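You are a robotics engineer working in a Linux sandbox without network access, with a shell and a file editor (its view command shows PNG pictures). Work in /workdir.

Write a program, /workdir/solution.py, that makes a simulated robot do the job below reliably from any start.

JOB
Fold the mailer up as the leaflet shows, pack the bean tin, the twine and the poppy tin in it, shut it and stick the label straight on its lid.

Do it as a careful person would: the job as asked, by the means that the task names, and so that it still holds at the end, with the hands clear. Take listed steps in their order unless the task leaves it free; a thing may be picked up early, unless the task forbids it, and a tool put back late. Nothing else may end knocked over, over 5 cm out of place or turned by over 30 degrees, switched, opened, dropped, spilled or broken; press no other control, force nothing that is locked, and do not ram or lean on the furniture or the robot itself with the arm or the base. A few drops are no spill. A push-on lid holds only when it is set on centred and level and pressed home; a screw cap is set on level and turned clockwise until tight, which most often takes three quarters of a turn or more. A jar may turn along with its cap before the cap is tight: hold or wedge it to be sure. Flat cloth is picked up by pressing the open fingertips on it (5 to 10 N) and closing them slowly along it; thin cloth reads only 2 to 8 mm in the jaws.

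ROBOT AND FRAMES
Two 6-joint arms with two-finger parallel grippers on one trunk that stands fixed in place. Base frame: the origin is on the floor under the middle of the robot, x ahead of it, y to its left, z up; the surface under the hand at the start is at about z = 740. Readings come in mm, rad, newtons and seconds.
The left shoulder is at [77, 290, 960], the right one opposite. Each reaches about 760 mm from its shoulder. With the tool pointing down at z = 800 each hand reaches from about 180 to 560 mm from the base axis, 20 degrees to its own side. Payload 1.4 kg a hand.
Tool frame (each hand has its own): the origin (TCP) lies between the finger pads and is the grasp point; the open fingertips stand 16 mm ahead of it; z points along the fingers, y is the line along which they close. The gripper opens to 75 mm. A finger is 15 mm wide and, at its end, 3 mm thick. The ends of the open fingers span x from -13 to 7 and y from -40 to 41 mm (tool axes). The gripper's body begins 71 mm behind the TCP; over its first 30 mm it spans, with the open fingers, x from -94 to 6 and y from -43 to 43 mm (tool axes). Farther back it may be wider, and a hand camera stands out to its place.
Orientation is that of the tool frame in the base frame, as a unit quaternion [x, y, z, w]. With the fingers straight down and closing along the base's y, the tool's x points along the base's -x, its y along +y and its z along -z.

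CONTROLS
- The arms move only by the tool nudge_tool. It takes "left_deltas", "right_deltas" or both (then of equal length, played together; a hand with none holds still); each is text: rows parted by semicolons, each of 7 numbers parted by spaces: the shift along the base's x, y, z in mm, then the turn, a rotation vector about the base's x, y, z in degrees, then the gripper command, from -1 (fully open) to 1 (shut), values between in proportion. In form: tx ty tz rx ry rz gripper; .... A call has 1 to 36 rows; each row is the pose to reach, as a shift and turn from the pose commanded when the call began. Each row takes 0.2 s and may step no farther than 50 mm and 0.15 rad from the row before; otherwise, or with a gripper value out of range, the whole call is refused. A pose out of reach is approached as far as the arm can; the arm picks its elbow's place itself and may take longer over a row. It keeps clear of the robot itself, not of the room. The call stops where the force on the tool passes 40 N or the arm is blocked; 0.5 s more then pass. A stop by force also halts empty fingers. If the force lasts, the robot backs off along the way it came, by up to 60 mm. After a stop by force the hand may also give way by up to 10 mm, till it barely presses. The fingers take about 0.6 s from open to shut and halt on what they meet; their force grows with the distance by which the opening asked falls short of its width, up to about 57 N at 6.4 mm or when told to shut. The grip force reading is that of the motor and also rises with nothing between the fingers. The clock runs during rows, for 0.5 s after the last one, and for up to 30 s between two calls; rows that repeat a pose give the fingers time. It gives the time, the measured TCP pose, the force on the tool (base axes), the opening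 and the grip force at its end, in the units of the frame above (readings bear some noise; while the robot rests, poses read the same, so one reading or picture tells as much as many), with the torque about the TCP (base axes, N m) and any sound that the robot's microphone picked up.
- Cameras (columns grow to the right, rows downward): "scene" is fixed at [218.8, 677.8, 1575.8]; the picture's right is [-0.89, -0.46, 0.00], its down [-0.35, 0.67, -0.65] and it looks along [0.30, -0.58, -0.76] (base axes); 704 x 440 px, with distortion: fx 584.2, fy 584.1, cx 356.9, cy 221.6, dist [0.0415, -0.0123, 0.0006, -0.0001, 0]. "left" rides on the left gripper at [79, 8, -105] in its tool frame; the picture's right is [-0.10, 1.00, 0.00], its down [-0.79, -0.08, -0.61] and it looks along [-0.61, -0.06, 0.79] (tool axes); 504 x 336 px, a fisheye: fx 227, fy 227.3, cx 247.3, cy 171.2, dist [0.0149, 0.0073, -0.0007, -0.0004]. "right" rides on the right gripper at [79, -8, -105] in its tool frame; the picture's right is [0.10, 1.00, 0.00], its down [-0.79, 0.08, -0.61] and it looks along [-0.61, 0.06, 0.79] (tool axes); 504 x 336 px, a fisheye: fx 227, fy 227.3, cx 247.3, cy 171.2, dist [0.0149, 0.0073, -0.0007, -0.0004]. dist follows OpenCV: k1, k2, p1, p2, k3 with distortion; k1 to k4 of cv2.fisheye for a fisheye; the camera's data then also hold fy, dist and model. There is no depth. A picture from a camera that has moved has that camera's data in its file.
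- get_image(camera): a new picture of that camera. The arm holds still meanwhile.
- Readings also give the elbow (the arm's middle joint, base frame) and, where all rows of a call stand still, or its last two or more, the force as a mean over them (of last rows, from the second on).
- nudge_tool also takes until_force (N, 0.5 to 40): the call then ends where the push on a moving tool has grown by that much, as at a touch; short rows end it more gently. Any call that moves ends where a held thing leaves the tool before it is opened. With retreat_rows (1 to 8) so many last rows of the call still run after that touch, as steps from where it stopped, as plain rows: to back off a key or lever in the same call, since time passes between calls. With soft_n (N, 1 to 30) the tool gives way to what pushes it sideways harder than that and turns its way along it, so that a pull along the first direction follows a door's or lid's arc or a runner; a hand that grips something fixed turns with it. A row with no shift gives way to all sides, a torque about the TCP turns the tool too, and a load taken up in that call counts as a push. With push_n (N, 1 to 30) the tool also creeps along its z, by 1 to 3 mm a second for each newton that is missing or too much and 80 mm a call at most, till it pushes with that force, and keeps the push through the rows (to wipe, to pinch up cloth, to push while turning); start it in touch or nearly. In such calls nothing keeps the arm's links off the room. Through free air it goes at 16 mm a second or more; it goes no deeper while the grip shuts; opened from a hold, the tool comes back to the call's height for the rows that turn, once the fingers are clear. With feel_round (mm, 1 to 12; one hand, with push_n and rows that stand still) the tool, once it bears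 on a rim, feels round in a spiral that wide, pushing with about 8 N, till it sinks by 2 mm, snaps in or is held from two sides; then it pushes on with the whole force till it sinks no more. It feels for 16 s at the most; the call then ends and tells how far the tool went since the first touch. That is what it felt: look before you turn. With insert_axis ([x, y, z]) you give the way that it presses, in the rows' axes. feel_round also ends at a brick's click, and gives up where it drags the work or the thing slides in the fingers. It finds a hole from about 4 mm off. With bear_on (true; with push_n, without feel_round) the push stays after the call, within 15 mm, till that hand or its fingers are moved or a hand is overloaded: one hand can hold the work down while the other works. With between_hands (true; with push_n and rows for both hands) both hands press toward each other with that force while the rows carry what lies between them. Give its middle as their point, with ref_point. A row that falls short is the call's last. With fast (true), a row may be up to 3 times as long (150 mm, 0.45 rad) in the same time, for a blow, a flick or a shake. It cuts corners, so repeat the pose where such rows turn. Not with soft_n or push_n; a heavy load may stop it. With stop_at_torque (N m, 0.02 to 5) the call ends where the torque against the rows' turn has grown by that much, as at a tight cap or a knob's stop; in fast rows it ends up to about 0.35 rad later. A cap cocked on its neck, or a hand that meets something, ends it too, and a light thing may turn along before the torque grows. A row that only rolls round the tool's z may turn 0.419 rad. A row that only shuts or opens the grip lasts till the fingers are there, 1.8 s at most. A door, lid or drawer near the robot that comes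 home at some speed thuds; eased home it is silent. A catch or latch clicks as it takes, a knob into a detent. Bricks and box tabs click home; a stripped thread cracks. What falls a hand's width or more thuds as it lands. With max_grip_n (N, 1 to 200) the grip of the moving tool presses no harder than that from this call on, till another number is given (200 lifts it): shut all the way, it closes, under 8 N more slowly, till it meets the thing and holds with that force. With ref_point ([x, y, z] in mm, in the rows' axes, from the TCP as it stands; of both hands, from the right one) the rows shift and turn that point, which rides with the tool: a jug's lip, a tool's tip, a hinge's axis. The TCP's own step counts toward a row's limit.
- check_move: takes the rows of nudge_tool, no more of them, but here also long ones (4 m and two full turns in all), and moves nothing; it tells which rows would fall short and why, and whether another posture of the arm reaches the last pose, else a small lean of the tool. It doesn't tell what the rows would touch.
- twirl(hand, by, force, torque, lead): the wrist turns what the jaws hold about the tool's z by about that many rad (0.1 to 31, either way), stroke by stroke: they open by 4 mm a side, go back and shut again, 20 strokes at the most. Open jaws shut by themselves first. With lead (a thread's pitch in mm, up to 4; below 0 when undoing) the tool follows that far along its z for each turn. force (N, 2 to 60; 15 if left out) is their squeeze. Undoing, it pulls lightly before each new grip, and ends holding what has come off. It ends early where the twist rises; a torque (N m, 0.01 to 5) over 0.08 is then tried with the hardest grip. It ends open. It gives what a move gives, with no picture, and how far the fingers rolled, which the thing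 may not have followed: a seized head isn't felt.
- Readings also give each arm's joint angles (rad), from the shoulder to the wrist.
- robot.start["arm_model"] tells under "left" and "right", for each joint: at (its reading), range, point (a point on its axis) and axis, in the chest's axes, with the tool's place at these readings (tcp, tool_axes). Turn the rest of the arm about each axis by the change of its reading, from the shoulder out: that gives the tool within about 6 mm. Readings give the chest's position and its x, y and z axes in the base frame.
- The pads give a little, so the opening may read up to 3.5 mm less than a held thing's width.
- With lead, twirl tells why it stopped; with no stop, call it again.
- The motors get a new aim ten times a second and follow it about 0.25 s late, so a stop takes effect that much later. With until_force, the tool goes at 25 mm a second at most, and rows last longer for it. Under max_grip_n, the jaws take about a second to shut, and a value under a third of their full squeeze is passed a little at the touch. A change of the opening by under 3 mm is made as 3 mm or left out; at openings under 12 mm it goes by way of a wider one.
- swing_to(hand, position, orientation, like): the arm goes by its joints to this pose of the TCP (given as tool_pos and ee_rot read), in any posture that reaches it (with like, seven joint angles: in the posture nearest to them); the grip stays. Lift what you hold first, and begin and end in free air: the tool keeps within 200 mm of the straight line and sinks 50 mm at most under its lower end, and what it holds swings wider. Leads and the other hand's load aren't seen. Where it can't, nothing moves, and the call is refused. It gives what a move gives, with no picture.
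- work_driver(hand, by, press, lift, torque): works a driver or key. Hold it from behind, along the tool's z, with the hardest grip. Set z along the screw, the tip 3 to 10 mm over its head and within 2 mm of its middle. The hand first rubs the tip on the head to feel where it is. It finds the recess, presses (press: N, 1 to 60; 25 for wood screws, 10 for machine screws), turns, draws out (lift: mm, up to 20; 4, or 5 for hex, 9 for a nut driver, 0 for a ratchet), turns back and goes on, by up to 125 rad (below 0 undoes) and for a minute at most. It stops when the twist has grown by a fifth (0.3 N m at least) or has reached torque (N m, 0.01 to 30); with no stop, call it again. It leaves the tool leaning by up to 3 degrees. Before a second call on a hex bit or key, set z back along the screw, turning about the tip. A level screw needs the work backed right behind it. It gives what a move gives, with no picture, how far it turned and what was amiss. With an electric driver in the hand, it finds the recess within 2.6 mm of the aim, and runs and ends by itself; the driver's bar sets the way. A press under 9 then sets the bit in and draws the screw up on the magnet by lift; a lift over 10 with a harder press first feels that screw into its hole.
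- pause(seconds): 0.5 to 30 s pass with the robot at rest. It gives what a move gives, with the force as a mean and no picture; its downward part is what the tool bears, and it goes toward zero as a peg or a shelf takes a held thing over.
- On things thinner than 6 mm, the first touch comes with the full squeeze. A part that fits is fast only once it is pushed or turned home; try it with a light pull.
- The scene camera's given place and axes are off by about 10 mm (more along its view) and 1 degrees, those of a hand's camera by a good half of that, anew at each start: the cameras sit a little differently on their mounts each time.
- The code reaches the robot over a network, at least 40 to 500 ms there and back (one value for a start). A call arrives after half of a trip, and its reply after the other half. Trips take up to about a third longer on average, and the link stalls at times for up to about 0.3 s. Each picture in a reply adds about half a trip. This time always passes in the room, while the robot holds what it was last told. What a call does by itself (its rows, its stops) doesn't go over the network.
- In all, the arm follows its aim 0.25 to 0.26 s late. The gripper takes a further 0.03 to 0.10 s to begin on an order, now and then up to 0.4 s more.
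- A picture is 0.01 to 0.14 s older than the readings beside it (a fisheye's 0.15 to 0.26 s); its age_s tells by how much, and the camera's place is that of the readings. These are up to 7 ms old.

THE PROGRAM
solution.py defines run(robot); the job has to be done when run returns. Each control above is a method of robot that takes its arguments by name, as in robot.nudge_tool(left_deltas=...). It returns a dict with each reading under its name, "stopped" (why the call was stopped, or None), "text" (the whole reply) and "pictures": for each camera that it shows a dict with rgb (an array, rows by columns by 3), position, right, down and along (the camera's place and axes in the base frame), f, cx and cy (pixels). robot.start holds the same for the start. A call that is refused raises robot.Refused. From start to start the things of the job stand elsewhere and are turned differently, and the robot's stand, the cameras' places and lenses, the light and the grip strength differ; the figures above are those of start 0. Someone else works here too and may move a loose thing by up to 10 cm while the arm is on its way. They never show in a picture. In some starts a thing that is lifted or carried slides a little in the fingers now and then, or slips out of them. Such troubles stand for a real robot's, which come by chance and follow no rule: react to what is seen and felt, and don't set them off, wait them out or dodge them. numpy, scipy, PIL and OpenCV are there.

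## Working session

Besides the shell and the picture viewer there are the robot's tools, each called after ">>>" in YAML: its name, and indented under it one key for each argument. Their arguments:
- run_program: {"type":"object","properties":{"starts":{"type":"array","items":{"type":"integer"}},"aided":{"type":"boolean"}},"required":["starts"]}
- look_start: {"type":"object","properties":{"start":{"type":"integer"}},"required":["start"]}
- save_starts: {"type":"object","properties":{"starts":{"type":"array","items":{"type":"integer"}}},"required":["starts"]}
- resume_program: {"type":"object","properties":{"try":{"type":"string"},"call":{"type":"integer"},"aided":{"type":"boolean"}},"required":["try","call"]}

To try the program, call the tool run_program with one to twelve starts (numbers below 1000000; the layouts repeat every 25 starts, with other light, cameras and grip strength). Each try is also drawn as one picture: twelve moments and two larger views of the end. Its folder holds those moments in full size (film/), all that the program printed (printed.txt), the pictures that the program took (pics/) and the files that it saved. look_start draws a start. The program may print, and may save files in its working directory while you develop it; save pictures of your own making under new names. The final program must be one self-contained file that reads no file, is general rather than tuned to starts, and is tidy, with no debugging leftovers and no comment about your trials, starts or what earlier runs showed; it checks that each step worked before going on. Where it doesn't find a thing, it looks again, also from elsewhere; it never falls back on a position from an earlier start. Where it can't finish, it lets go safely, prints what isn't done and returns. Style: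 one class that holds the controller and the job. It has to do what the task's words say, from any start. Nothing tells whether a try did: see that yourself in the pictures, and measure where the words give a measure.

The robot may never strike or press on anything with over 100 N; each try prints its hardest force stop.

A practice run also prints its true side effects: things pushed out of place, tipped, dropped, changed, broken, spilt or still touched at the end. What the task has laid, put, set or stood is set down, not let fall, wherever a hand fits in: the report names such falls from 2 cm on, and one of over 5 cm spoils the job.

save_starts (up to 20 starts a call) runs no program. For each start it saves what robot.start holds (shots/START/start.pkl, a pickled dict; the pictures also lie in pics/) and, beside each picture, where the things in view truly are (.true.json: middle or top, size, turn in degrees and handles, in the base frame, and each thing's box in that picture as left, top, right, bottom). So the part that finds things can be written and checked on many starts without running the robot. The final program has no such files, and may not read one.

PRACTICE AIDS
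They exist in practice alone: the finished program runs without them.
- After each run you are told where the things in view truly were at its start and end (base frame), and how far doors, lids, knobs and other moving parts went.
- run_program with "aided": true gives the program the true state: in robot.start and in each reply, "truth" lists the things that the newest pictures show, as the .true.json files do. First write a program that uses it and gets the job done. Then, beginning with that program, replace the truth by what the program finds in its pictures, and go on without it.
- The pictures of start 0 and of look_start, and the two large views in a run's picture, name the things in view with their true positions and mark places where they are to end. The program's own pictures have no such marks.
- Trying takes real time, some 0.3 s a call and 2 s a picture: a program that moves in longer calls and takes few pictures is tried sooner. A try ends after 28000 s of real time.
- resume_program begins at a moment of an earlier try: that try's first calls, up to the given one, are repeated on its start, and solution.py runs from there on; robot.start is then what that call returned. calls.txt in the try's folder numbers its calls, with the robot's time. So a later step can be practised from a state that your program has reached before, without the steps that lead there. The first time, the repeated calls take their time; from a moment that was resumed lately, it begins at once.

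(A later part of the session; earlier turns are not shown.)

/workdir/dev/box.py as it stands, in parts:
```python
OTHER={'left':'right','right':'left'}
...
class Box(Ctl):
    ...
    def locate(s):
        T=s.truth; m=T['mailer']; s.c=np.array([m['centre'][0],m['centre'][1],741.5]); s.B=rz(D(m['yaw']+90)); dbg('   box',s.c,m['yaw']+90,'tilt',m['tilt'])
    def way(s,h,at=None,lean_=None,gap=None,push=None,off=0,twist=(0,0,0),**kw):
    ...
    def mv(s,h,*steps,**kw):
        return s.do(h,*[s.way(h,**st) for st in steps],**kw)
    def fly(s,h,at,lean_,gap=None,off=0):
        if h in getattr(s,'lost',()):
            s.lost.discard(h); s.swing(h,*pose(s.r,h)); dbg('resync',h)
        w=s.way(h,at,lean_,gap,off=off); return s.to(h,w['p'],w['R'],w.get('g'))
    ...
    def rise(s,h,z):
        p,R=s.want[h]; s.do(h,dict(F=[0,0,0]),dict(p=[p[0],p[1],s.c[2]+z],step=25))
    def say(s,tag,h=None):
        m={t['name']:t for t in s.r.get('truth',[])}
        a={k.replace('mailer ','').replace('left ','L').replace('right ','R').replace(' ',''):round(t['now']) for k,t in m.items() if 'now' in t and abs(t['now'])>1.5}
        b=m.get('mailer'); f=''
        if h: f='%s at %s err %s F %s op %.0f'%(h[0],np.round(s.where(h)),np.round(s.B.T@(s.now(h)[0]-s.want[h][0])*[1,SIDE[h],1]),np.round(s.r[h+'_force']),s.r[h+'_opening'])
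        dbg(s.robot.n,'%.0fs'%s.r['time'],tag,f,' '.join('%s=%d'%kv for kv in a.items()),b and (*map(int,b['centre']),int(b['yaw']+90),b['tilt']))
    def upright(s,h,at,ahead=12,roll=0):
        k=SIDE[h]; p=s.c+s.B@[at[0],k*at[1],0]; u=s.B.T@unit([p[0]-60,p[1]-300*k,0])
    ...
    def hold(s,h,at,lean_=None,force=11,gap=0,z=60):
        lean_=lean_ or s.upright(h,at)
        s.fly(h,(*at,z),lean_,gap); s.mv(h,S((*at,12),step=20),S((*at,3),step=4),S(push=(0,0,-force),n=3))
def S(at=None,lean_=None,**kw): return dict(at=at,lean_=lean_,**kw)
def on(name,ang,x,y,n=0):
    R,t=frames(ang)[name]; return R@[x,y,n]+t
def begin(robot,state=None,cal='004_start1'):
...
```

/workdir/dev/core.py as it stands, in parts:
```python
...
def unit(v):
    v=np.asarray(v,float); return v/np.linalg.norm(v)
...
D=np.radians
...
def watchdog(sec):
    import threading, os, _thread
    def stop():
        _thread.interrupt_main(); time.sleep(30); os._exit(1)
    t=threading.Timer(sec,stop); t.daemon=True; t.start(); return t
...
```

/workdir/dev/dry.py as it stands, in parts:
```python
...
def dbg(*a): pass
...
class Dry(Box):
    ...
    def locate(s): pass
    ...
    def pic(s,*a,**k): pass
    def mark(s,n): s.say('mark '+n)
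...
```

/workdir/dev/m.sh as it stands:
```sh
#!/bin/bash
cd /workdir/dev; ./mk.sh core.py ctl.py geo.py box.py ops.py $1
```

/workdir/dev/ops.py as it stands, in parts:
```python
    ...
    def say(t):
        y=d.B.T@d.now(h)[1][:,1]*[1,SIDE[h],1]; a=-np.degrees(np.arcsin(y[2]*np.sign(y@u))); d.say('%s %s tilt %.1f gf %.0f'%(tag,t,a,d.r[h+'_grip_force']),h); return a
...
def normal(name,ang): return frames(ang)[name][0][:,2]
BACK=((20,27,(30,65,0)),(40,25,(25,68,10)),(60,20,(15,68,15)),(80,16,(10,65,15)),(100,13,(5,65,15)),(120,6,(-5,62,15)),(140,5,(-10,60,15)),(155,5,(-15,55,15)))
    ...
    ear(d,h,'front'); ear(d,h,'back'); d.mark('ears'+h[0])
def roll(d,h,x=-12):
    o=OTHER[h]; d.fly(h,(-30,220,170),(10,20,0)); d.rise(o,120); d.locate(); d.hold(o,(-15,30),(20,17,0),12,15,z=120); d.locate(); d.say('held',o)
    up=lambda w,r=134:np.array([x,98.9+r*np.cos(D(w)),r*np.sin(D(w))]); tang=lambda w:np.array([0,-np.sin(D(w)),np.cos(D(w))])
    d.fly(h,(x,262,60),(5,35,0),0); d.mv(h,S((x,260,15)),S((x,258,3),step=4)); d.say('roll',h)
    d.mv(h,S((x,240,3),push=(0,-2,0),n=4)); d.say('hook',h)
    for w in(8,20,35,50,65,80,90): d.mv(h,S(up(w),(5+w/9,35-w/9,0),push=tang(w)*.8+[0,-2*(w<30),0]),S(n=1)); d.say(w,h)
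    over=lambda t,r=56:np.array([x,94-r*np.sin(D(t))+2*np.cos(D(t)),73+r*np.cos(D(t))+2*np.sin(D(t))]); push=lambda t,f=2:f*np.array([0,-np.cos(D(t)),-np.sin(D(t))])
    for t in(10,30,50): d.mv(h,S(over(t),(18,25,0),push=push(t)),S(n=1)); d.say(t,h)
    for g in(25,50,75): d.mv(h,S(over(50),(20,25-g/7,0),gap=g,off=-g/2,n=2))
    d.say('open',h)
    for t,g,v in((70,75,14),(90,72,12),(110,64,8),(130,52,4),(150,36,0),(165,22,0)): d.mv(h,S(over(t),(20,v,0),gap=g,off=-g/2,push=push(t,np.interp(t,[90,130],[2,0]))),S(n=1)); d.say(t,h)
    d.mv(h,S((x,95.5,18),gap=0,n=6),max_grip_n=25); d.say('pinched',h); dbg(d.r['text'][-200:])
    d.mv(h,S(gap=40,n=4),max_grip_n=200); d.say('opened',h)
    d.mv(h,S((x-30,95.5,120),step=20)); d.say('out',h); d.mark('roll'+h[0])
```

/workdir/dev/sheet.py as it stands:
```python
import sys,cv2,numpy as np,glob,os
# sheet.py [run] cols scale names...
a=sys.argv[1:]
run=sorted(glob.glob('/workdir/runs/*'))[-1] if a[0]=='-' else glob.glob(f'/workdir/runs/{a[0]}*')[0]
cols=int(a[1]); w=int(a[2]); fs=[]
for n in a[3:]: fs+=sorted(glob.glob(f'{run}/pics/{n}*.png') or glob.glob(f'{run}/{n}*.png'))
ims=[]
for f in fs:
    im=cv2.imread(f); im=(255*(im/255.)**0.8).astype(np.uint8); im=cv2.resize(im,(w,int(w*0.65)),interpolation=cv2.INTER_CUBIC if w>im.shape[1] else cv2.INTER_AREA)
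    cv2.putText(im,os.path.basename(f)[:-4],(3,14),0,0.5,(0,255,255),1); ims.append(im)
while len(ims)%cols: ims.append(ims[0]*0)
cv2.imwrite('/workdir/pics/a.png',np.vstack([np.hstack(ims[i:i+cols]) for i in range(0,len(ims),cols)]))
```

```bash
cd /workdir; cat $(ls -d runs/* | tail -1)/dbg.txt
```

```text
76 216s held l at [-23. 152.   6.] err [-15.   6.   3.] F [-2. -2. 28.] op 49 Linnerwall=12 frontwall=75 Rinnerwall=23 backwall=74 (394, -42, 742, 3, 0)
   box [394.  -42.  741.5] 3.0 tilt 0
78 223s front ear r at [-107.  139.   24.] err [-10.   0.  -5.] F [ 0. -3.  4.] op 0 Linnerwall=12 Rinnerwall=23 frontwall=75 (394, -42, 742, 3, 0)
79 224s 0 r at [-71. 139.  35.] err [12.  0. -0.] F [-8.  2.  1.] op 0 Rfrontear=7 Linnerwall=12 Rinnerwall=23 (394, -42, 742, 3, 0)
80 226s 30 r at [-56. 140.  36.] err [ 4. -2. -2.] F [-7.  2.  1.] op 0 Rfrontear=11 Linnerwall=12 Rinnerwall=23 (394, -42, 742, 3, 0)
81 228s 60 r at [-38. 132.  41.] err [-0.  2. -2.] F [-8. -3.  2.] op 0 Rfrontear=33 Louterwall=2 Routerwall=-3 Linnerwall=12 Rinnerwall=23 (394, -42, 744, 3, 2)
82 230s 90 r at [-28. 104.  45.] err [ 0. -2. -2.] F [-6. -3.  3.] op 0 Rfrontear=81 Louterwall=2 Routerwall=-2 Linnerwall=12 Rinnerwall=23 (394, -42, 744, 3, 2)
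83 232s 120 r at [-39.  77.  48.] err [-5. -2. -1.] F [ 9. -1. -2.] op 0 Rfrontear=119 Linnerwall=12 frontwall=66 (394, -42, 742, 3, 0)
84 233s 145 r at [-53.  57.  42.] err [-5. -4. -3.] F [-7. -3.  2.] op 0 Rfrontear=147 Linnerwall=12 frontwall=62 (394, -42, 742, 3, 0)
85 235s 165 r at [-65.  53.  38.] err [-3. -1. -3.] F [-6. -3.  2.] op 0 Rfrontear=160 Linnerwall=12 frontwall=57 (394, -42, 742, 3, 0)
86 237s top r at [-65.  53.  38.] err [-3. -1. -3.] F [-6. -4.  1.] op 0 Rfrontear=160 Linnerwall=12 frontwall=57 (394, -42, 742, 3, 0)
88 242s out r at [-29. 195. 176.] err [ 1. -5.  6.] F [-1. -1. -4.] op 0 Linnerwall=12 frontwall=59 Rinnerwall=23 Rfrontear=90 (394, -42, 742, 3, 0)
   box [394.  -42.  741.5] 3.0 tilt 0
90 250s back ear r at [ 99. 136.  30.] err [ 1. -3.  1.] F [-7. -1.  4.] op 0 Linnerwall=12 Rinnerwall=23 (394, -42, 742, 3, 0)
91 251s 0 r at [ 78. 139.  31.] err [-6.  0. -4.] F [ 8. -1. -5.] op 0 Rbackear=8 Linnerwall=12 Rinnerwall=23 (394, -42, 742, 3, 0)
92 253s 30 r at [ 53. 135.  40.] err [-1. -4.  1.] F [ 8. -2. -5.] op 0 Rbackear=27 Linnerwall=12 Rinnerwall=23 (394, -42, 744, 2, 1)
93 255s 60 r at [ 32. 122.  46.] err [-4. -3.  2.] F [ 6. -4. -5.] op 0 Rbackear=58 Linnerwall=12 Rfrontear=90 Rinnerwall=23 (394, -42, 742, 2, 0)
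94 256s 90 r at [26. 97. 51.] err [-4. -4.  3.] F [ 7. -3. -5.] op 0 Rbackear=95 Linnerwall=12 Rfrontear=90 (394, -42, 742, 2, 0)
95 258s 120 r at [36. 73. 54.] err [-1. -4.  5.] F [ 6. -0. -4.] op 0 Rbackear=118 Linnerwall=12 Rfrontear=90 backwall=64 (394, -42, 742, 2, 0)
96 260s 145 r at [54. 57. 50.] err [ 4. -4.  4.] F [-6. -3.  3.] op 0 Rbackear=140 Linnerwall=12 backwall=57 Rfrontear=90 lid=11 (394, -42, 742, 2, 0)
97 262s 165 r at [67. 50. 43.] err [ 4. -4.  2.] F [-8. -4.  2.] op 0 Rbackear=156 backwall=53 Linnerwall=12 lid=11 Rfrontear=90 (394, -42, 742, 2, 0)
98 264s top r at [67. 50. 43.] err [ 5. -4.  2.] F [-6. -4.  2.] op 0 Rbackear=156 backwall=53 Linnerwall=12 lid=11 Rfrontear=90 (394, -42, 742, 2, 0)
100 269s out r at [-25. 201. 171.] err [5. 1. 1.] F [-5. -0. -2.] op 0 Linnerwall=12 frontwall=60 Rinnerwall=23 Rfrontear=90 (394, -42, 742, 2, 0)
MARK earsr call 100
105 279s held r at [-21. 148.   6.] err [-13.   2.   3.] F [-2. -1. 31.] op 49 Rinnerwall=23 Rfrontear=90 Rbackear=88 frontwall=60 backwall=55 Linnerwall=12 (393, -41, 742, 2, 0)
   box [393.  -41.  741.5] 2.0 tilt 0
107 286s front ear l at [-108.  143.   13.] err [-5.  4. -6.] F [-3.  3.  2.] op 0 Rinnerwall=23 Rfrontear=90 Rbackear=88 Linnerwall=12 frontwall=60 (393, -41, 742, 2, 0)
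108 287s 0 l at [-77. 135.  35.] err [15. -4.  7.] F [-2. -2. -5.] op 0 Lfrontear=4 Rfrontear=90 Rinnerwall=23 Rbackear=88 Linnerwall=12 frontwall=82 (393, -41, 742, 2, 0)
109 289s 30 l at [-64. 137.  40.] err [ 7. -5.  3.] F [-8. -1.  2.] op 0 Lfrontear=8 Rfrontear=90 Rinnerwall=23 Linnerwall=12 Rbackear=88 frontwall=90 (393, -41, 742, 2, 0)
110 291s 60 l at [-52. 130.  47.] err [-1. -0. -0.] F [-8.  6.  1.] op 0 Lfrontear=24 Rfrontear=90 Rinnerwall=23 Linnerwall=12 Rbackear=88 (393, -41, 744, 2, 1)
111 293s 90 l at [-42. 107.  54.] err [ 0.  1. -1.] F [-6.  6.  0.] op 0 Lfrontear=72 Routerwall=2 Rfrontear=90 Rinnerwall=23 Rbackear=88 Linnerwall=12 frontwall=84 (393, -41, 745, 2, 2)
112 294s 120 l at [-48.  80.  54.] err [ 0.  1. -1.] F [-5.  6.  2.] op 0 Lfrontear=118 Rinnerwall=23 Rfrontear=90 Rbackear=88 frontwall=63 (393, -41, 742, 2, 0)
113 296s 145 l at [-62.  58.  47.] err [-0. -4. -1.] F [-6.  5.  1.] op 0 Lfrontear=148 Rinnerwall=23 Rfrontear=90 frontwall=56 Rbackear=88 (393, -41, 742, 2, 0)
114 298s 165 l at [-75.  53.  38.] err [-2. -1. -1.] F [-5.  5.  1.] op 0 Lfrontear=169 Rinnerwall=23 frontwall=54 Rfrontear=90 Rbackear=88 (393, -41, 742, 2, 0)
115 300s top l at [-75.  53.  38.] err [-2. -1. -1.] F [-5.  5.  2.] op 0 Lfrontear=169 Rinnerwall=23 frontwall=54 Rfrontear=90 Rbackear=88 (393, -41, 742, 2, 0)
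117 305s out l at [-25. 196. 177.] err [ 5. -4.  7.] F [ 0.  2. -4.] op 0 Rinnerwall=23 Rfrontear=90 Rbackear=88 frontwall=60 Linnerwall=12 backwall=55 Lfrontear=96 (393, -41, 742, 2, 0)
   box [393.  -41.  741.5] 2.0 tilt 0
119 312s back ear l at [104. 139.  14.] err [-1. -0. -1.] F [-7.  3.  4.] op 0 Rinnerwall=23 Rfrontear=90 Rbackear=88 Linnerwall=12 (393, -40, 742, 2, 0)
120 314s 0 l at [ 90. 139.  25.] err [-4. -0. -0.] F [ 7.  2. -6.] op 0 Lbackear=5 Routerwall=2 Rinnerwall=23 Rfrontear=90 Rbackear=88 Linnerwall=12 (393, -41, 745, 2, 2)
121 316s 30 l at [ 65. 136.  42.] err [-3. -2.  3.] F [ 8.  1. -4.] op 0 Lbackear=18 Routerwall=4 Rinnerwall=23 Rfrontear=90 Rbackear=88 Linnerwall=13 (393, -41, 750, 2, 4)
122 318s 60 l at [ 53. 124.  54.] err [ 0. -0.  5.] F [ 6.  1. -4.] op 0 Lbackear=36 Routerwall=6 Rinnerwall=23 Rfrontear=90 Rbackear=88 Linnerwall=13 (393, -41, 754, 2, 7)
123 319s 90 l at [ 46. 101.  59.] err [-1. -0.  3.] F [ 8. -0. -5.] op 0 Lbackear=80 Routerwall=6 Rinnerwall=23 Rfrontear=90 Rbackear=88 Lfrontear=96 (393, -41, 753, 2, 6)
124 321s 120 l at [53. 72. 55.] err [-1. -5.  0.] F [-5.  5.  4.] op 0 Lbackear=127 Rinnerwall=23 Rfrontear=90 backwall=63 Rbackear=88 Lfrontear=96 (393, -40, 742, 2, 0)
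125 323s 145 l at [68. 60. 48.] err [ 3. -2.  1.] F [-7.  6.  3.] op 0 Lbackear=149 Rinnerwall=23 Rfrontear=90 backwall=55 Rbackear=88 lid=11 (393, -40, 742, 2, 0)
126 324s 165 l at [79. 53. 40.] err [ 3. -1.  2.] F [-5.  5.  2.] op 0 Lbackear=168 Rinnerwall=23 backwall=52 Rfrontear=90 Rbackear=88 lid=11 (393, -40, 742, 2, 0)
127 326s top l at [79. 53. 40.] err [ 3. -1.  2.] F [-6.  6.  4.] op 0 Lbackear=168 Rinnerwall=23 backwall=51 Rfrontear=90 Rbackear=88 lid=11 (393, -40, 742, 2, 0)
129 332s out l at [-18. 196. 173.] err [12. -4.  3.] F [-6. -1. -1.] op 0 Rinnerwall=23 Rfrontear=90 Rbackear=88 frontwall=60 Lfrontear=96 Linnerwall=13 backwall=54 (393, -40, 742, 2, 0)
MARK earsl call 129
   box [393.  -42.  741.5] 2.0 tilt 0
   box [393.  -42.  741.5] 2.0 tilt 0
134 342s held l at [-15.  31.   4.] err [-0.  1.  1.] F [ 3. -2. 18.] op 15 frontwall=66 Lfrontear=99 Lbackear=94 backwall=55 Rfrontear=90 Rbackear=88 lid=11 Linnerwall=13 (393, -42, 742, 2, 0)
136 347s roll r at [-14. 257.   1.] err [-2. -1. -2.] F [-0. -1.  3.] op 0 Rinnerwall=23 Lfrontear=99 frontwall=66 Lbackear=94 backwall=55 Rfrontear=90 Rbackear=88 (393, -42, 742, 2, 0)
137 349s hook r at [-15. 235.   5.] err [-3. -5.  2.] F [ 7. -6. -5.] op 0 Rinnerwall=23 Lfrontear=99 frontwall=66 Lbackear=94 backwall=55 Rfrontear=90 Rbackear=88 (393, -41, 742, 2, 0)
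138 350s 8 r at [-13. 225.  22.] err [-1. -6.  4.] F [ 7. -5. -3.] op 0 Rinnerwall=34 Lfrontear=99 frontwall=66 Rwalltop=5 Lbackear=94 backwall=55 Rfrontear=90 Rbackear=88 (393, -41, 742, 3, 0)
139 352s 20 r at [-15. 215.  50.] err [ -3. -10.   5.] F [ 7. -3. -4.] op 0 Rinnerwall=34 Lfrontear=99 frontwall=66 Rwalltop=5 Lbackear=94 backwall=55 Routerwall=11 Rfrontear=90 Rbackear=88 (393, -41, 742, 3, 0)
140 354s 35 r at [-15. 205.  78.] err [-3. -3.  1.] F [ 8. -2. -3.] op 0 Rinnerwall=39 Lfrontear=99 frontwall=66 Rwalltop=7 Lbackear=94 backwall=55 Routerwall=17 Rfrontear=90 Rbackear=88 (393, -41, 742, 3, 0)
141 356s 50 r at [-13. 185. 104.] err [-1. -0.  1.] F [ 9. -5. -2.] op 0 Rinnerwall=40 Lfrontear=99 frontwall=66 Rwalltop=8 Lbackear=94 backwall=55 Routerwall=28 Rfrontear=90 Rbackear=88 (394, -41, 742, 3, 0)
142 358s 65 r at [-13. 154. 123.] err [-1. -2.  1.] F [ 8. -3. -0.] op 0 Rinnerwall=42 Lfrontear=99 frontwall=66 Rwalltop=8 Lbackear=94 backwall=55 Rfrontear=90 Routerwall=43 Rbackear=88 (394, -41, 742, 3, 0)
143 360s 80 r at [-12. 120. 135.] err [ 0. -2.  3.] F [ 7. -1.  1.] op 0 Rinnerwall=43 Lfrontear=99 frontwall=67 Rwalltop=9 Lbackear=94 backwall=55 Rfrontear=90 Routerwall=57 Rbackear=88 (394, -41, 742, 3, 0)
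144 362s 90 r at [-13.  98. 137.] err [-1. -1.  3.] F [ 6. -1. -1.] op 0 Rinnerwall=43 Lfrontear=99 frontwall=67 Rwalltop=9 Lbackear=94 backwall=55 Rfrontear=90 Routerwall=66 Rbackear=88 (394, -41, 741, 3, 0)
145 363s 10 r at [-14.  80. 134.] err [-2. -6.  6.] F [7. 1. 1.] op 0 Rinnerwall=45 Lfrontear=99 frontwall=67 Rwalltop=9 Lbackear=94 Rfrontear=90 backwall=55 Routerwall=73 Rbackear=88 (394, -41, 741, 3, 0)
146 365s 30 r at [-15.  60. 122.] err [-3. -8. -1.] F [-7. -3.  1.] op 0 Rinnerwall=50 Lfrontear=99 frontwall=67 Rwalltop=12 Rfrontear=90 Lbackear=94 backwall=55 Routerwall=80 Rbackear=88 (394, -41, 741, 3, 0)
147 366s 50 r at [-14.  45. 109.] err [-2. -7. -2.] F [ 1. -2.  5.] op 0 Rinnerwall=56 Lfrontear=99 frontwall=67 Rwalltop=12 Rfrontear=90 Lbackear=94 Routerwall=86 backwall=55 Rbackear=88 (394, -41, 741, 3, 0)
150 371s open r at [ -9.  85. 106.] err [ 1. -4.  5.] F [-5. -1. -1.] op 75 Rinnerwall=72 Lfrontear=99 frontwall=67 Rfrontear=90 Rwalltop=9 Routerwall=51 Lbackear=94 backwall=55 Rbackear=88 (394, -41, 741, 3, 0)
151 372s 70 r at [-7. 81. 83.] err [ 3.  3. -2.] F [ 2. -2.  6.] op 75 Rinnerwall=101 Rfrontear=90 Lfrontear=99 frontwall=67 Rwalltop=12 Routerwall=45 Rbackear=86 Lbackear=94 backwall=55 (394, -41, 741, 3, 0)
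152 374s 90 r at [-6. 98. 69.] err [ 5. 25.  2.] F [ 0. -7. 12.] op 72 Rinnerwall=102 Rfrontear=90 Lfrontear=99 frontwall=67 Routerwall=29 Rwalltop=12 Rbackear=65 Lbackear=94 backwall=59 (394, -41, 741, 3, 0)
153 375s 110 r at [ -5. 112.  55.] err [ 6. 40.  4.] F [ -6. -11.   9.] op 65 Rinnerwall=104 Rfrontear=90 Routerwall=18 Lfrontear=99 frontwall=67 Rwalltop=11 Rbackear=50 Lbackear=94 backwall=65 (394, -40, 741, 3, 0)
154 377s 130 r at [ -5. 124.  45.] err [ 7. 48.  8.] F [ -6. -14.  10.] op 53 Rinnerwall=105 Rfrontear=90 Routerwall=10 Lfrontear=99 frontwall=67 Rwalltop=11 Rbackear=40 Lbackear=94 backwall=72 (394, -40, 741, 3, 0)
155 378s 150 r at [ -7. 110.  29.] err [ 5. 28.  4.] F [-4. -6.  2.] op 36 Rinnerwall=146 Rfrontear=117 Routerwall=15 Rbackear=84 Lfrontear=99 Rwalltop=11 frontwall=67 Lbackear=94 backwall=74 (394, -40, 741, 3, 0)
156 380s 165 r at [-8. 88. 22.] err [ 4. -1.  2.] F [1. 2. 5.] op 22 Rfrontear=124 Rinnerwall=155 Routerwall=22 Rbackear=87 Lfrontear=99 frontwall=67 Rwalltop=14 Lbackear=94 backwall=74 (394, -40, 741, 3, 0)
157 382s pinched r at [-1. 91. 23.] err [11. -4.  5.] F [ 7.  5. -3.] op 1 Rfrontear=111 Routerwall=20 Rbackear=85 Lfrontear=99 frontwall=67 Rinnerwall=84 Lbackear=94 backwall=74 (393, -40, 741, 3, 0)
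lbow: [185.0, -232.9, 1193.9]
right joints allow a turn about the tool's z of: [1.745, -2.443]
chest position: [0.0, -0.0, 960.0]
chest axes: [[1.0, 0.0, 0.0002], [0.0, 1.0, 0.0], [-0.0002, 0.0, 1.0]]
158 384s opened r at [-5. 93. 21.] err [ 7. -3.  3.] F [ 7.  4. -4.] op 41 Rfrontear=120 Routerwall=20 Rbackear=85 Lfrontear=99 frontwall=67 Rinnerwall=84 Lbackear=94 backwall=74 (393, -40, 741, 3, 0)
159 386s out r at [-36.  90. 126.] err [ 6. -5.  6.] F [ 0. -1. -4.] op 41 Lfrontear=99 frontwall=67 Lbackear=94 Rfrontear=90 backwall=74 Rinnerwall=84 Rbackear=85 Routerwall=20 (393, -40, 741, 3, 0)
MARK rollr call 159
```

```bash
cd /workdir/dev
python3 sheet.py - 2 640 '*' ; ls ../runs/029*/pics ../runs/029*/film
```

```text
../runs/029_start1/film:
00_134s.png
01_150s.png
02_170s.png
03_190s.png
04_213s.png
05_237s.png
06_250s.png
07_279s.png
08_312s.png
09_347s.png
10_386s.png
11_388s.png

../runs/029_start1/pics:
133_right.json
133_right.png
166_left.json
166_left.png
199_right.json
199_right.png
200_scene.json
200_scene.png
```

View /workdir/pics/a.png

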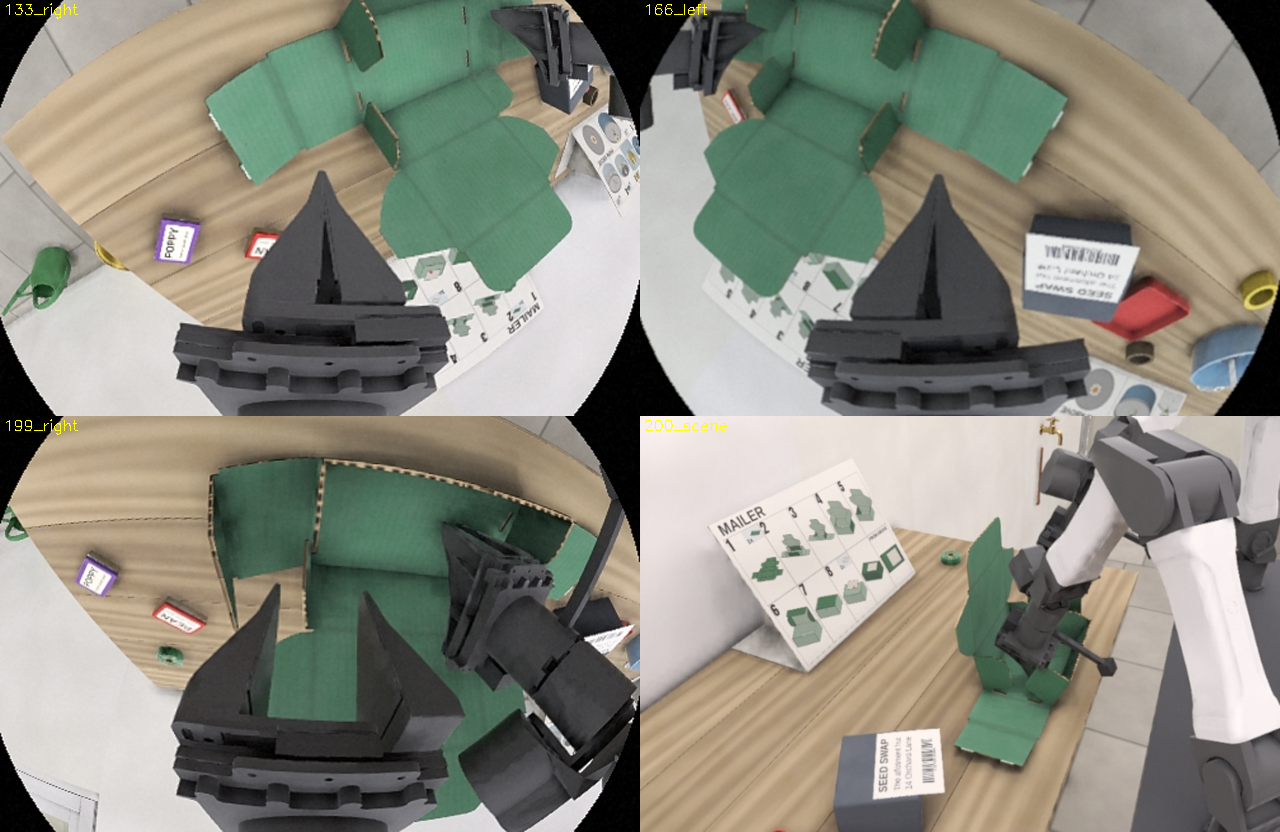

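```bash
cd /workdir/dev; python3 - <<'E'
s=open('ops.py').read()
a=s.index("    for w in(8,20,35,50,65,80,90)"); b=s.index("    d.mv(h,S((x,95.5,18),gap=0")
s=s[:a]+'''    d.mv(h,*[S(up(w,134-w/9),(5+w/9,35-w/9,0),push=tang(w)*.8+[0,-1*(w<30),0]) for w in(8,20,35,50,65,80,90)]); d.say('up',h)
    over=lambda t,r=42:np.array([x,97-r*np.sin(D(t))+2*np.cos(D(t)),78+r*np.cos(D(t))+2*np.sin(D(t))]); push=lambda t,f=2:f*np.array([0,-np.cos(D(t)),-np.sin(D(t))])
    for t in(15,35,55): d.mv(h,S(over(t),(18,25,0),push=push(t)),S(n=1)); d.say(t,h)
    d.mv(h,*[S(over(55),(20,22,0),gap=g,off=-g/2) for g in np.linspace(6,72,12)]); d.say('open',h)
    for t,g,v in((70,72,22),(85,66,22),(100,58,18),(115,50,12),(130,42,6),(150,30,0),(165,20,0)): d.mv(h,S(over(t),(20,v,0),gap=g,off=-g/2,push=push(t,2.5)*np.interp(t,[90,130],[1,0])+[0,-1.5*(t<120),0]),S(n=1)); d.say(t,h)
'''+s[b:]
s=s.replace("S((x,95.5,18),gap=0,n=6)","S((x,95.5,30),gap=0,n=6)").replace("dbg(d.r['text'][-200:])","")
open('ops.py','w').write(s)
s=open('box.py').read()
s=s.replace("""a={k.replace('mailer ','').replace('left ','L').replace('right ','R').replace(' ',''):round(t['now']) for k,t in m.items() if 'now' in t and abs(t['now'])>1.5}""",
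"""a={k.replace('mailer ','').replace('left ','L').replace('right ','R').replace('wall','').replace('front ear','fe').replace('back ear','be').replace(' ',''):round(t['now']) for k,t in sorted(m.items()) if 'now' in t}
        old=s.__dict__.setdefault('said',{}); a={k:v for k,v in a.items() if abs(v-old.get(k,0))>1.5}; old.update(a)""")
s=s.replace("b=m.get('mailer'); f=''","b=m.get('mailer'); f=''; b=b and (*map(int,b['centre']),int(b['yaw']+90),b['tilt']); same=b==old.get('box'); old['box']=b")
s=s.replace("b and (*map(int,b['centre']),int(b['yaw']+90),b['tilt']))\n    def upright","'' if same else b)\n    def upright")
s=s.replace("dbg('   box',s.c,m['yaw']+90,'tilt',m['tilt'])","")
open('box.py','w').write(s)
E
cat > e11.py <<'E'
def run(robot):
    watchdog(900)
    d=begin(robot,'029/earsl')
    roll(d,'right'); d.pic('right')
E
OMP_NUM_THREADS=1 python3 dry.py "roll(d,'right');roll(d,'left')" "[(394,-42)]"; ./m.sh e11.py
```

```text
box 394 -42
```

>>> resume_program:
  try: "029_start1"
  call: 129
  aided: true

```text
start 1: the program ran to its end; ended at 380 s after 23 calls; force stops 0; side effects: seed box is still touched; seed box left front ear is still touched; picture: runs/030_start1/film.png
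truly, at the start (base frame, mm): mailer middle [372.0, -52.0, 741.0], turned -90.0 degrees; bean tin middle [578.0, -306.0, 748.0], turned -135.0 degrees; mailer inside top [376.0, -52.0, 743.0], turned -90.0 degrees; twine middle [727.0, -370.0, 749.0], turned 165.0 degrees; poppy tin middle [491.0, -406.0, 748.0], turned 135.0 degrees; label middle [456.0, 309.0, 815.0], turned -59.0 degrees; mailer left front ear middle [276.0, 71.0, 741.0], turned to -0.0 degrees (shut 90.0, open 0.0); mailer front wall middle [275.0, -52.0, 741.0], turned to 0.0 degrees (shut 90.0, open 0.0); mailer left outer wall middle [373.0, 83.0, 741.0], turned to 0.0 degrees (shut 90.0, open 0.0); mailer left wall top middle [373.0, 123.0, 741.0], turned to 0.0 degrees (shut 90.0, open 0.0); mailer left inner wall middle [373.0, 162.0, 741.0], turned to 0.0 degrees (shut 90.0, open 0.0); mailer left back ear middle [469.0, 70.0, 741.0], turned to 0.0 degrees (shut 90.0, open 0.0); mailer right front ear middle [275.0, -175.0, 741.0], turned to -0.0 degrees (shut 90.0, open 0.0); mailer back wall middle [470.0, -53.0, 741.0], turned to -0.0 degrees (shut 90.0, open 0.0); mailer right outer wall middle [372.0, -187.0, 741.0], turned to 0.0 degrees (shut 90.0, open 0.0); mailer right wall top middle [372.0, -227.0, 741.0], turned to 0.0 degrees (shut 90.0, open 0.0)
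truly, at the end (base frame, mm): mailer middle [393.0, -41.0, 741.0], turned -87.0 degrees; bean tin middle [578.0, -306.0, 748.0], turned -135.0 degrees; mailer inside top [397.0, -40.0, 743.0], turned -87.0 degrees; twine middle [727.0, -370.0, 749.0], turned 165.0 degrees; poppy tin middle [491.0, -406.0, 748.0], turned 135.0 degrees; label middle [456.0, 309.0, 815.0], turned -59.0 degrees; mailer left front ear middle [339.0, 47.0, 785.0], turned to 98.9 degrees (shut 90.0, open 0.0); mailer front wall middle [318.0, -45.0, 775.0], turned to 67.2 degrees (shut 90.0, open 0.0); mailer right front ear middle [349.0, -138.0, 785.0], turned to 89.5 degrees (shut 90.0, open 0.0); mailer right inner wall middle [401.0, -182.0, 816.0], turned to 91.6 degrees (shut 90.0, open 0.0); mailer left back ear middle [447.0, 55.0, 786.0], turned to 94.2 degrees (shut 90.0, open 0.0); mailer left outer wall middle [386.0, 94.0, 742.0], turned to 0.1 degrees (shut 90.0, open 0.0); mailer back wall middle [475.0, -36.0, 772.0], turned to 56.0 degrees (shut 90.0, open 0.0); mailer right wall top middle [402.0, -202.0, 785.0], turned to 1.5 degrees (shut 90.0, open 0.0); mailer right outer wall middle [400.0, -169.0, 762.0], turned to 34.9 degrees (shut 90.0, open 0.0); mailer left wall top middle [384.0, 134.0, 742.0], turned to -0.4 degrees (shut 90.0, open 0.0)
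truly, parts that move: mailer left front ear turns from 90 (shut) to 0 (open) degrees: -0 at the start, -1.2 to 168.6 on the way, 98.9 at the end; mailer front wall turns from 90 (shut) to 0 (open) degrees: 0 at the start, 0 to 98.1 on the way, 67.2 at the end; mailer left outer wall turns from 90 (shut) to 0 (open) degrees: 0 at the start, -0.8 to 1.7 on the way, 0.1 at the end; mailer left wall top turns from 90 (shut) to 0 (open) degrees: 0 at the start, -4.3 to 0 on the way, -0.4 at the end; mailer left inner wall turns from 90 (shut) to 0 (open) degrees: 0 at the start, 0 to 12.6 on the way, 12.6 at the end; mailer left back ear turns from 90 (shut) to 0 (open) degrees: 0 at the start, -1 to 167.6 on the way, 94.2 at the end; mailer right front ear turns from 90 (shut) to 0 (open) degrees: -0 at the start, -1.2 to 159.5 on the way, 89.5 at the end; mailer back wall turns from 90 (shut) to 0 (open) degrees: -0 at the start, -0 to 74.3 on the way, 56 at the end
```

```bash
cd /workdir; cat $(ls -d runs/* | tail -1)/dbg.txt
```

```text
133 342s held l at [-15.  30.   4.] err [-0.  0.  1.] F [ 3. -3. 17.] op 15 back=55 front=66 Lbe=94 Lfe=99 Linner=13 lid=11 Rbe=88 Rfe=90 (393, -42, 742, 2, 0)
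135 346s roll r at [-14. 257.   1.] err [-2. -1. -2.] F [ 1. -1.  3.] op 0 Rinner=23 
136 348s hook r at [-15. 235.   5.] err [-3. -5.  2.] F [ 6. -6. -3.] op 0  
137 354s up r at [-14.  96. 127.] err [-2. -3.  3.] F [ 8. -0. -0.] op 0 Rinner=44 Router=69 Rtop=9 (394, -41, 742, 3, 0)
138 356s 15 r at [-14.  81. 125.] err [-2. -7.  6.] F [ 7. -0.  1.] op 0 Rinner=46 Router=75 (394, -41, 741, 3, 0)
139 357s 35 r at [-14.  67. 113.] err [-2. -8. -0.] F [-2. -2.  5.] op 0 Rinner=56 Router=78 Rtop=13 
140 359s 55 r at [-14.  58. 102.] err [-2. -5. -2.] F [ 2. -2.  5.] op 0 Rinner=68 
141 362s open r at [-12.  95.  86.] err [-2. -3. -4.] F [-0.  1.  5.] op 72 Rinner=105 Router=26 Rtop=11 
142 364s 70 r at [-13.  85.  78.] err [-3. -7. -3.] F [ 0. -2.  5.] op 72 Rinner=117 Router=29 
143 365s 85 r at [-12.  84.  67.] err [-2. -2. -4.] F [ 1. -1.  5.] op 66 Rbe=92 Rfe=93 Rinner=129 
144 366s 100 r at [-13.  81.  61.] err [-2. -2. -3.] F [-7. -5.  2.] op 58 Rbe=98 Rfe=100 Rinner=134 Router=33 (393, -41, 741, 3, 0)
145 368s 115 r at [-11.  78.  57.] err [-0. -5. -0.] F [-6. -4.  1.] op 50 Rbe=100 Rfe=102 Router=35 Rtop=9 
146 370s 130 r at [-11.  81.  51.] err [ 0. -4.  1.] F [-5. -5.  1.] op 42 Rbe=96 Rfe=97 Rinner=138 Router=31 
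147 371s 150 r at [-10.  85.  42.] err [ 2. -4. -0.] F [-6. -5.  1.] op 30 Rinner=144 
148 372s 165 r at [-10.  93.  36.] err [ 2. -2. -2.] F [0. 1. 5.] op 19 Rbe=90 Rfe=90 Rinner=150 Router=25 
149 375s pinched r at [-10.  94.  34.] err [ 2. -1.  4.] F [-1.  1.  9.] op 2 Rtop=7 
150 377s opened r at [-10.  94.  28.] err [ 2. -1. -2.] F [1. 2. 4.] op 40 Rbe=88 Rinner=155 Router=17 
151 379s out r at [-38.  92. 125.] err [ 4. -4.  5.] F [ 0. -2. -4.] op 40 Rinner=92 Router=35 Rtop=2 
MARK rollr call 151
```

```bash
cd /workdir/dev; python3 - <<'E'
s=open('ops.py').read()
a=s.index("def roll(")
s=s[:a]+'''ROLL=((215,85,55,75,0),(165,95,55,75,.5),(125,110,55,75,1),(90,117,55,75,1.5),(70,112,55,75,2),(58,100,50,70,2),(54,85,40,62,2),(56,65,25,50,1),(66,48,10,36,0),(80,36,3,21,0))
def roll(d,h,x=-12):
    o=OTHER[h]; d.fly(h,(-30,220,170),(10,20,0)); d.rise(o,120); d.locate(); d.hold(o,(-10,28),(17,17,0),12,15,z=120); d.locate(); d.say('held',o)
    up=lambda w,r=134:np.array([x,98.9+r*np.cos(D(w)),r*np.sin(D(w))]); tang=lambda w:np.array([0,-np.sin(D(w)),np.cos(D(w))])
    d.fly(h,(x,262,60),(5,35,0),0); d.mv(h,S((x,260,15)),S((x,258,3),step=4),S((x,240,3),push=(0,-2,0),n=4)); d.say('hook',h)
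    d.mv(h,*[S(up(w),(5+w/9,35-w/9,0),push=tang(w)*.8+[0,-1*(w<30),0]) for w in(8,20,35,50,65,80,95,110)],S(n=3)); d.say('up',h)
    d.mv(h,*[S(up(w),push=(0,0,0),step=20) for w in(90,70,50)],S((x,230,90),(10,55,0),step=20)); d.say('rest',h); d.mark('raised'+h[0])
    roll2(d,h,x)
def roll2(d,h,x=-12):
    for y,z,v,g,f in ROLL:
        n=unit([0,-max(z-70,0)-1,min(y-97,0)]); d.mv(h,S((x,y,z),(np.interp(v,[25,55],[20,12]),v,0),gap=g,off=-g/2,push=n*f),S(n=1)); d.say((y,z),h)
    d.mv(h,S((x,95.5,30),(20,0,0),gap=0,n=6),max_grip_n=25); d.say('pinched',h)
    d.mv(h,S(n=6),max_grip_n=200); d.say('hard',h)
    d.mv(h,S(gap=40,n=4)); d.say('opened',h)
    d.mv(h,S((x-30,95.5,120),step=20)); d.say('out',h); d.mark('roll'+h[0])
'''
open('ops.py','w').write(s)
E
OMP_NUM_THREADS=1 python3 dry.py "roll(d,'right');roll(d,'left')" "[(394,-42)]"; ./m.sh e11.py
```

```text
box 394 -42
```

>>> resume_program:
  try: "029_start1"
  call: 129
  aided: true

```text
start 1: the program ran to its end; ended at 387 s after 23 calls; force stops 0; side effects: seed box is still touched; seed box right inner is still touched; seed box left front ear is still touched; picture: runs/031_start1/film.png
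truly, at the start (base frame, mm): mailer middle [372.0, -52.0, 741.0], turned -90.0 degrees; bean tin middle [578.0, -306.0, 748.0], turned -135.0 degrees; mailer inside top [376.0, -52.0, 743.0], turned -90.0 degrees; twine middle [727.0, -370.0, 749.0], turned 165.0 degrees; poppy tin middle [491.0, -406.0, 748.0], turned 135.0 degrees; label middle [456.0, 309.0, 815.0], turned -59.0 degrees; mailer left front ear middle [276.0, 71.0, 741.0], turned to -0.0 degrees (shut 90.0, open 0.0); mailer front wall middle [275.0, -52.0, 741.0], turned to 0.0 degrees (shut 90.0, open 0.0); mailer left outer wall middle [373.0, 83.0, 741.0], turned to 0.0 degrees (shut 90.0, open 0.0); mailer left wall top middle [373.0, 123.0, 741.0], turned to 0.0 degrees (shut 90.0, open 0.0); mailer left inner wall middle [373.0, 162.0, 741.0], turned to 0.0 degrees (shut 90.0, open 0.0); mailer left back ear middle [469.0, 70.0, 741.0], turned to 0.0 degrees (shut 90.0, open 0.0); mailer right front ear middle [275.0, -175.0, 741.0], turned to -0.0 degrees (shut 90.0, open 0.0); mailer back wall middle [470.0, -53.0, 741.0], turned to -0.0 degrees (shut 90.0, open 0.0); mailer right outer wall middle [372.0, -187.0, 741.0], turned to 0.0 degrees (shut 90.0, open 0.0); mailer right wall top middle [372.0, -227.0, 741.0], turned to 0.0 degrees (shut 90.0, open 0.0)
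truly, at the end (base frame, mm): mailer middle [396.0, -41.0, 741.0], turned -87.0 degrees; bean tin middle [578.0, -306.0, 748.0], turned -135.0 degrees; mailer inside top [399.0, -41.0, 743.0], turned -87.0 degrees; twine middle [727.0, -370.0, 749.0], turned 165.0 degrees; poppy tin middle [491.0, -406.0, 748.0], turned 135.0 degrees; label middle [456.0, 309.0, 815.0], turned -59.0 degrees; mailer right inner wall middle [401.0, -131.0, 846.0], turned to 53.2 degrees (shut 90.0, open 0.0); mailer front wall middle [317.0, -46.0, 773.0], turned to 61.0 degrees (shut 90.0, open 0.0); mailer left front ear middle [336.0, 48.0, 786.0], turned to 95.6 degrees (shut 90.0, open 0.0); mailer right wall top middle [402.0, -155.0, 816.0], turned to 2.6 degrees (shut 90.0, open 0.0); mailer right front ear middle [347.0, -139.0, 786.0], turned to 89.8 degrees (shut 90.0, open 0.0); mailer left back ear middle [446.0, 55.0, 786.0], turned to 94.1 degrees (shut 90.0, open 0.0); mailer left outer wall middle [387.0, 94.0, 742.0], turned to 0.1 degrees (shut 90.0, open 0.0); mailer back wall middle [476.0, -36.0, 773.0], turned to 58.2 degrees (shut 90.0, open 0.0); mailer right outer wall middle [402.0, -147.0, 777.0], turned to 77.8 degrees (shut 90.0, open 0.0); mailer left wall top middle [385.0, 133.0, 742.0], turned to -0.4 degrees (shut 90.0, open 0.0)
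truly, parts that move: mailer left front ear turns from 90 (shut) to 0 (open) degrees: -0 at the start, -0 to 95.8 on the way, 95.6 at the end; mailer front wall turns from 90 (shut) to 0 (open) degrees: 0 at the start, 0 to 61 on the way, 61 at the end; mailer left outer wall turns from 90 (shut) to 0 (open) degrees: 0 at the start, 0 to 0.1 on the way, 0.1 at the end; mailer left wall top turns from 90 (shut) to 0 (open) degrees: 0 at the start, -0.4 to 0 on the way, -0.4 at the end; mailer left inner wall turns from 90 (shut) to 0 (open) degrees: 0 at the start, 0 to 12.6 on the way, 12.6 at the end; mailer left back ear turns from 90 (shut) to 0 (open) degrees: 0 at the start, 0 to 94.2 on the way, 94.1 at the end; mailer right front ear turns from 90 (shut) to 0 (open) degrees: -0 at the start, -0 to 128.8 on the way, 89.8 at the end; mailer back wall turns from 90 (shut) to 0 (open) degrees: -0 at the start, -0 to 59.4 on the way, 58.2 at the end
```

```bash
cd /workdir; cat $(ls -d runs/* | tail -1)/dbg.txt
```

```text
133 342s held l at [-19.  32.   3.] err [-8.  3.  0.] F [ 2. -2. 19.] op 15 back=55 front=60 Lbe=94 Lfe=96 Linner=13 Rbe=88 Rfe=90 (394, -43, 742, 2, 0)
135 347s hook r at [-15. 235.   5.] err [-3. -5.  2.] F [ 7. -6. -3.] op 0 Rinner=24 (394, -43, 742, 3, 0)
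136 355s up r at [-13.  49. 125.] err [-1. -4. -1.] F [-7. -4. -1.] op 0 Rinner=43 Router=88 Rtop=9 (395, -42, 741, 3, 0)
137 359s rest r at [-10. 236.  86.] err [ 2.  6. -4.] F [-6.  6.  2.] op 0 Rinner=25 Router=42 Rtop=1 
MARK raisedr call 137
138 361s (215, 85) r at [-14. 236.  49.] err [-5. -1. -5.] F [1. 0. 2.] op 75  
139 363s (165, 95) r at [-11. 183.  65.] err [-3. -3.  0.] F [ 4. -4. -3.] op 75 Router=49 
140 365s (125, 110) r at [-11. 146.  79.] err [-2. -1. -0.] F [ 6. -5. -5.] op 75 Router=70 
141 367s (90, 117) r at [-13. 108.  88.] err [-4. -4.  1.] F [ 7. -4. -3.] op 75 Rinner=28 Router=85 Rtop=3 
142 369s (70, 112) r at [-13.  88.  80.] err [-4. -3. -2.] F [ 1. -1.  5.] op 75 Rbe=91 Rinner=38 Router=91 Rtop=7 
143 371s (58, 100) r at [-13.  80.  76.] err [-5. -1.  3.] F [ 6. -4. -2.] op 70 Rbe=100 Rfe=102 Rinner=41 Router=96 
144 372s (54, 85) r at [-13.  73.  71.] err [-4. -5.  5.] F [ 5. -2. -1.] op 62 Rbe=107 Rfe=109 Rinner=50 Router=100 Rtop=12 
145 374s (56, 65) r at [-13.  71.  66.] err [-3. -8. 11.] F [ 5. -1.  2.] op 50 Rbe=112 Rfe=118 Rinner=68 Router=102 Rtop=15 
146 376s (66, 48) r at [-11.  67.  70.] err [  0. -17.  25.] F [-10.  -8.  18.] op 36 back=57 Rbe=115 Rfe=127 Rinner=72 Router=104 Rtop=13 
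147 377s (80, 36) r at [-9. 69. 73.] err [  3. -21.  37.] F [-10.  -8.  25.] op 23 Rinner=75 Rtop=11 (395, -41, 741, 3, 0)
148 380s pinched r at [-10.  70.  70.] err [  2. -26.  40.] F [-10.  -8.  27.] op 22 Rinner=79 Rtop=9 
149 382s hard r at [-10.  70.  69.] err [  2. -25.  39.] F [-12.  -8.  27.] op 21 Rfe=129 Rinner=86 Rtop=3 
150 384s opened r at [-8. 74. 69.] err [  4. -21.  39.] F [-9. -6. 26.] op 40 back=59 Rbe=119 Rinner=74 Rtop=14 (396, -41, 741, 3, 0)
151 386s out r at [-36.  96. 125.] err [6. 0. 5.] F [ 0. -2. -2.] op 40 Rfe=90 Rinner=53 Router=78 Rtop=3 (396, -41, 742, 3, 0)
MARK rollr call 151
```

```bash
cd /workdir/dev
python3 - <<'E'
s=open('ops.py').read()
a=s.index("ROLL=("); b=s.index("def roll(")
s=s[:a]+'''def square(d,h):
    d.locate(); d.fly(h,(-60,150,200),(0,15,-40),0); d.fly(h,(-115,30,110),(0,15,-80))
    d.mv(h,S((-112,30,55)),S((-66,30,55),push=(1.5,0,0)),S(n=3)); d.say('front pushed',h)
    d.mv(h,S((-95,30,55),push=(0,0,0)),S((-95,30,120),step=20)); d.say('front',h)
    at=lambda b,off,v,f=1,y=62:S(on('back',dict(back=b),276,y,-off),v,push=normal('back',dict(back=b))*f,step=25)
    d.fly(h,(30,230,220),(15,45,0)); d.mv(h,at(50,25,(20,55,10),0,150),at(50,25,(20,66,10),0),at(*BACK[2]),at(*BACK[3]),at(*BACK[4]),S(n=3)); d.say('back pushed',h)
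    d.mv(h,at(*BACK[3],0),at(65,20,(15,65,15),0),S(on('back',dict(back=65),300,150,-20),(15,50,10),step=25)); d.say('back',h)
    d.fly(h,(30,230,220),(15,45,0)); d.mark('square')
ROLL=((215,85,55,75,0),(165,95,55,75,.5),(125,108,55,75,.5),(98,114,55,75,.5),(80,110,55,72,1),(70,99,50,62,1),(66,85,40,55,1),(67,66,25,44,1),(74,50,10,33,0),(84,38,3,20,0))
'''+s[b:]
s=s.replace("d.hold(o,(-10,28),(17,17,0),12,15,z=120)","d.hold(o,(-14,28),(20,17,0),12,15,z=120)").replace("n=unit([0,-max(z-70,0)-1,min(y-97,0)])","n=unit([0,-max(z-78,0)-1,min(y-102,0)])")
open('ops.py','w').write(s)
E
cat > e11.py <<'E'
def run(robot):
    watchdog(900)
    d=begin(robot,'029/earsl'); square(d,'left')
    roll(d,'right'); d.pic('right')
E
OMP_NUM_THREADS=1 python3 dry.py "square(d,'left');roll(d,'right');roll(d,'left')" "[(394,-42)]"; ./m.sh e11.py
```

```text
box 394 -42
```

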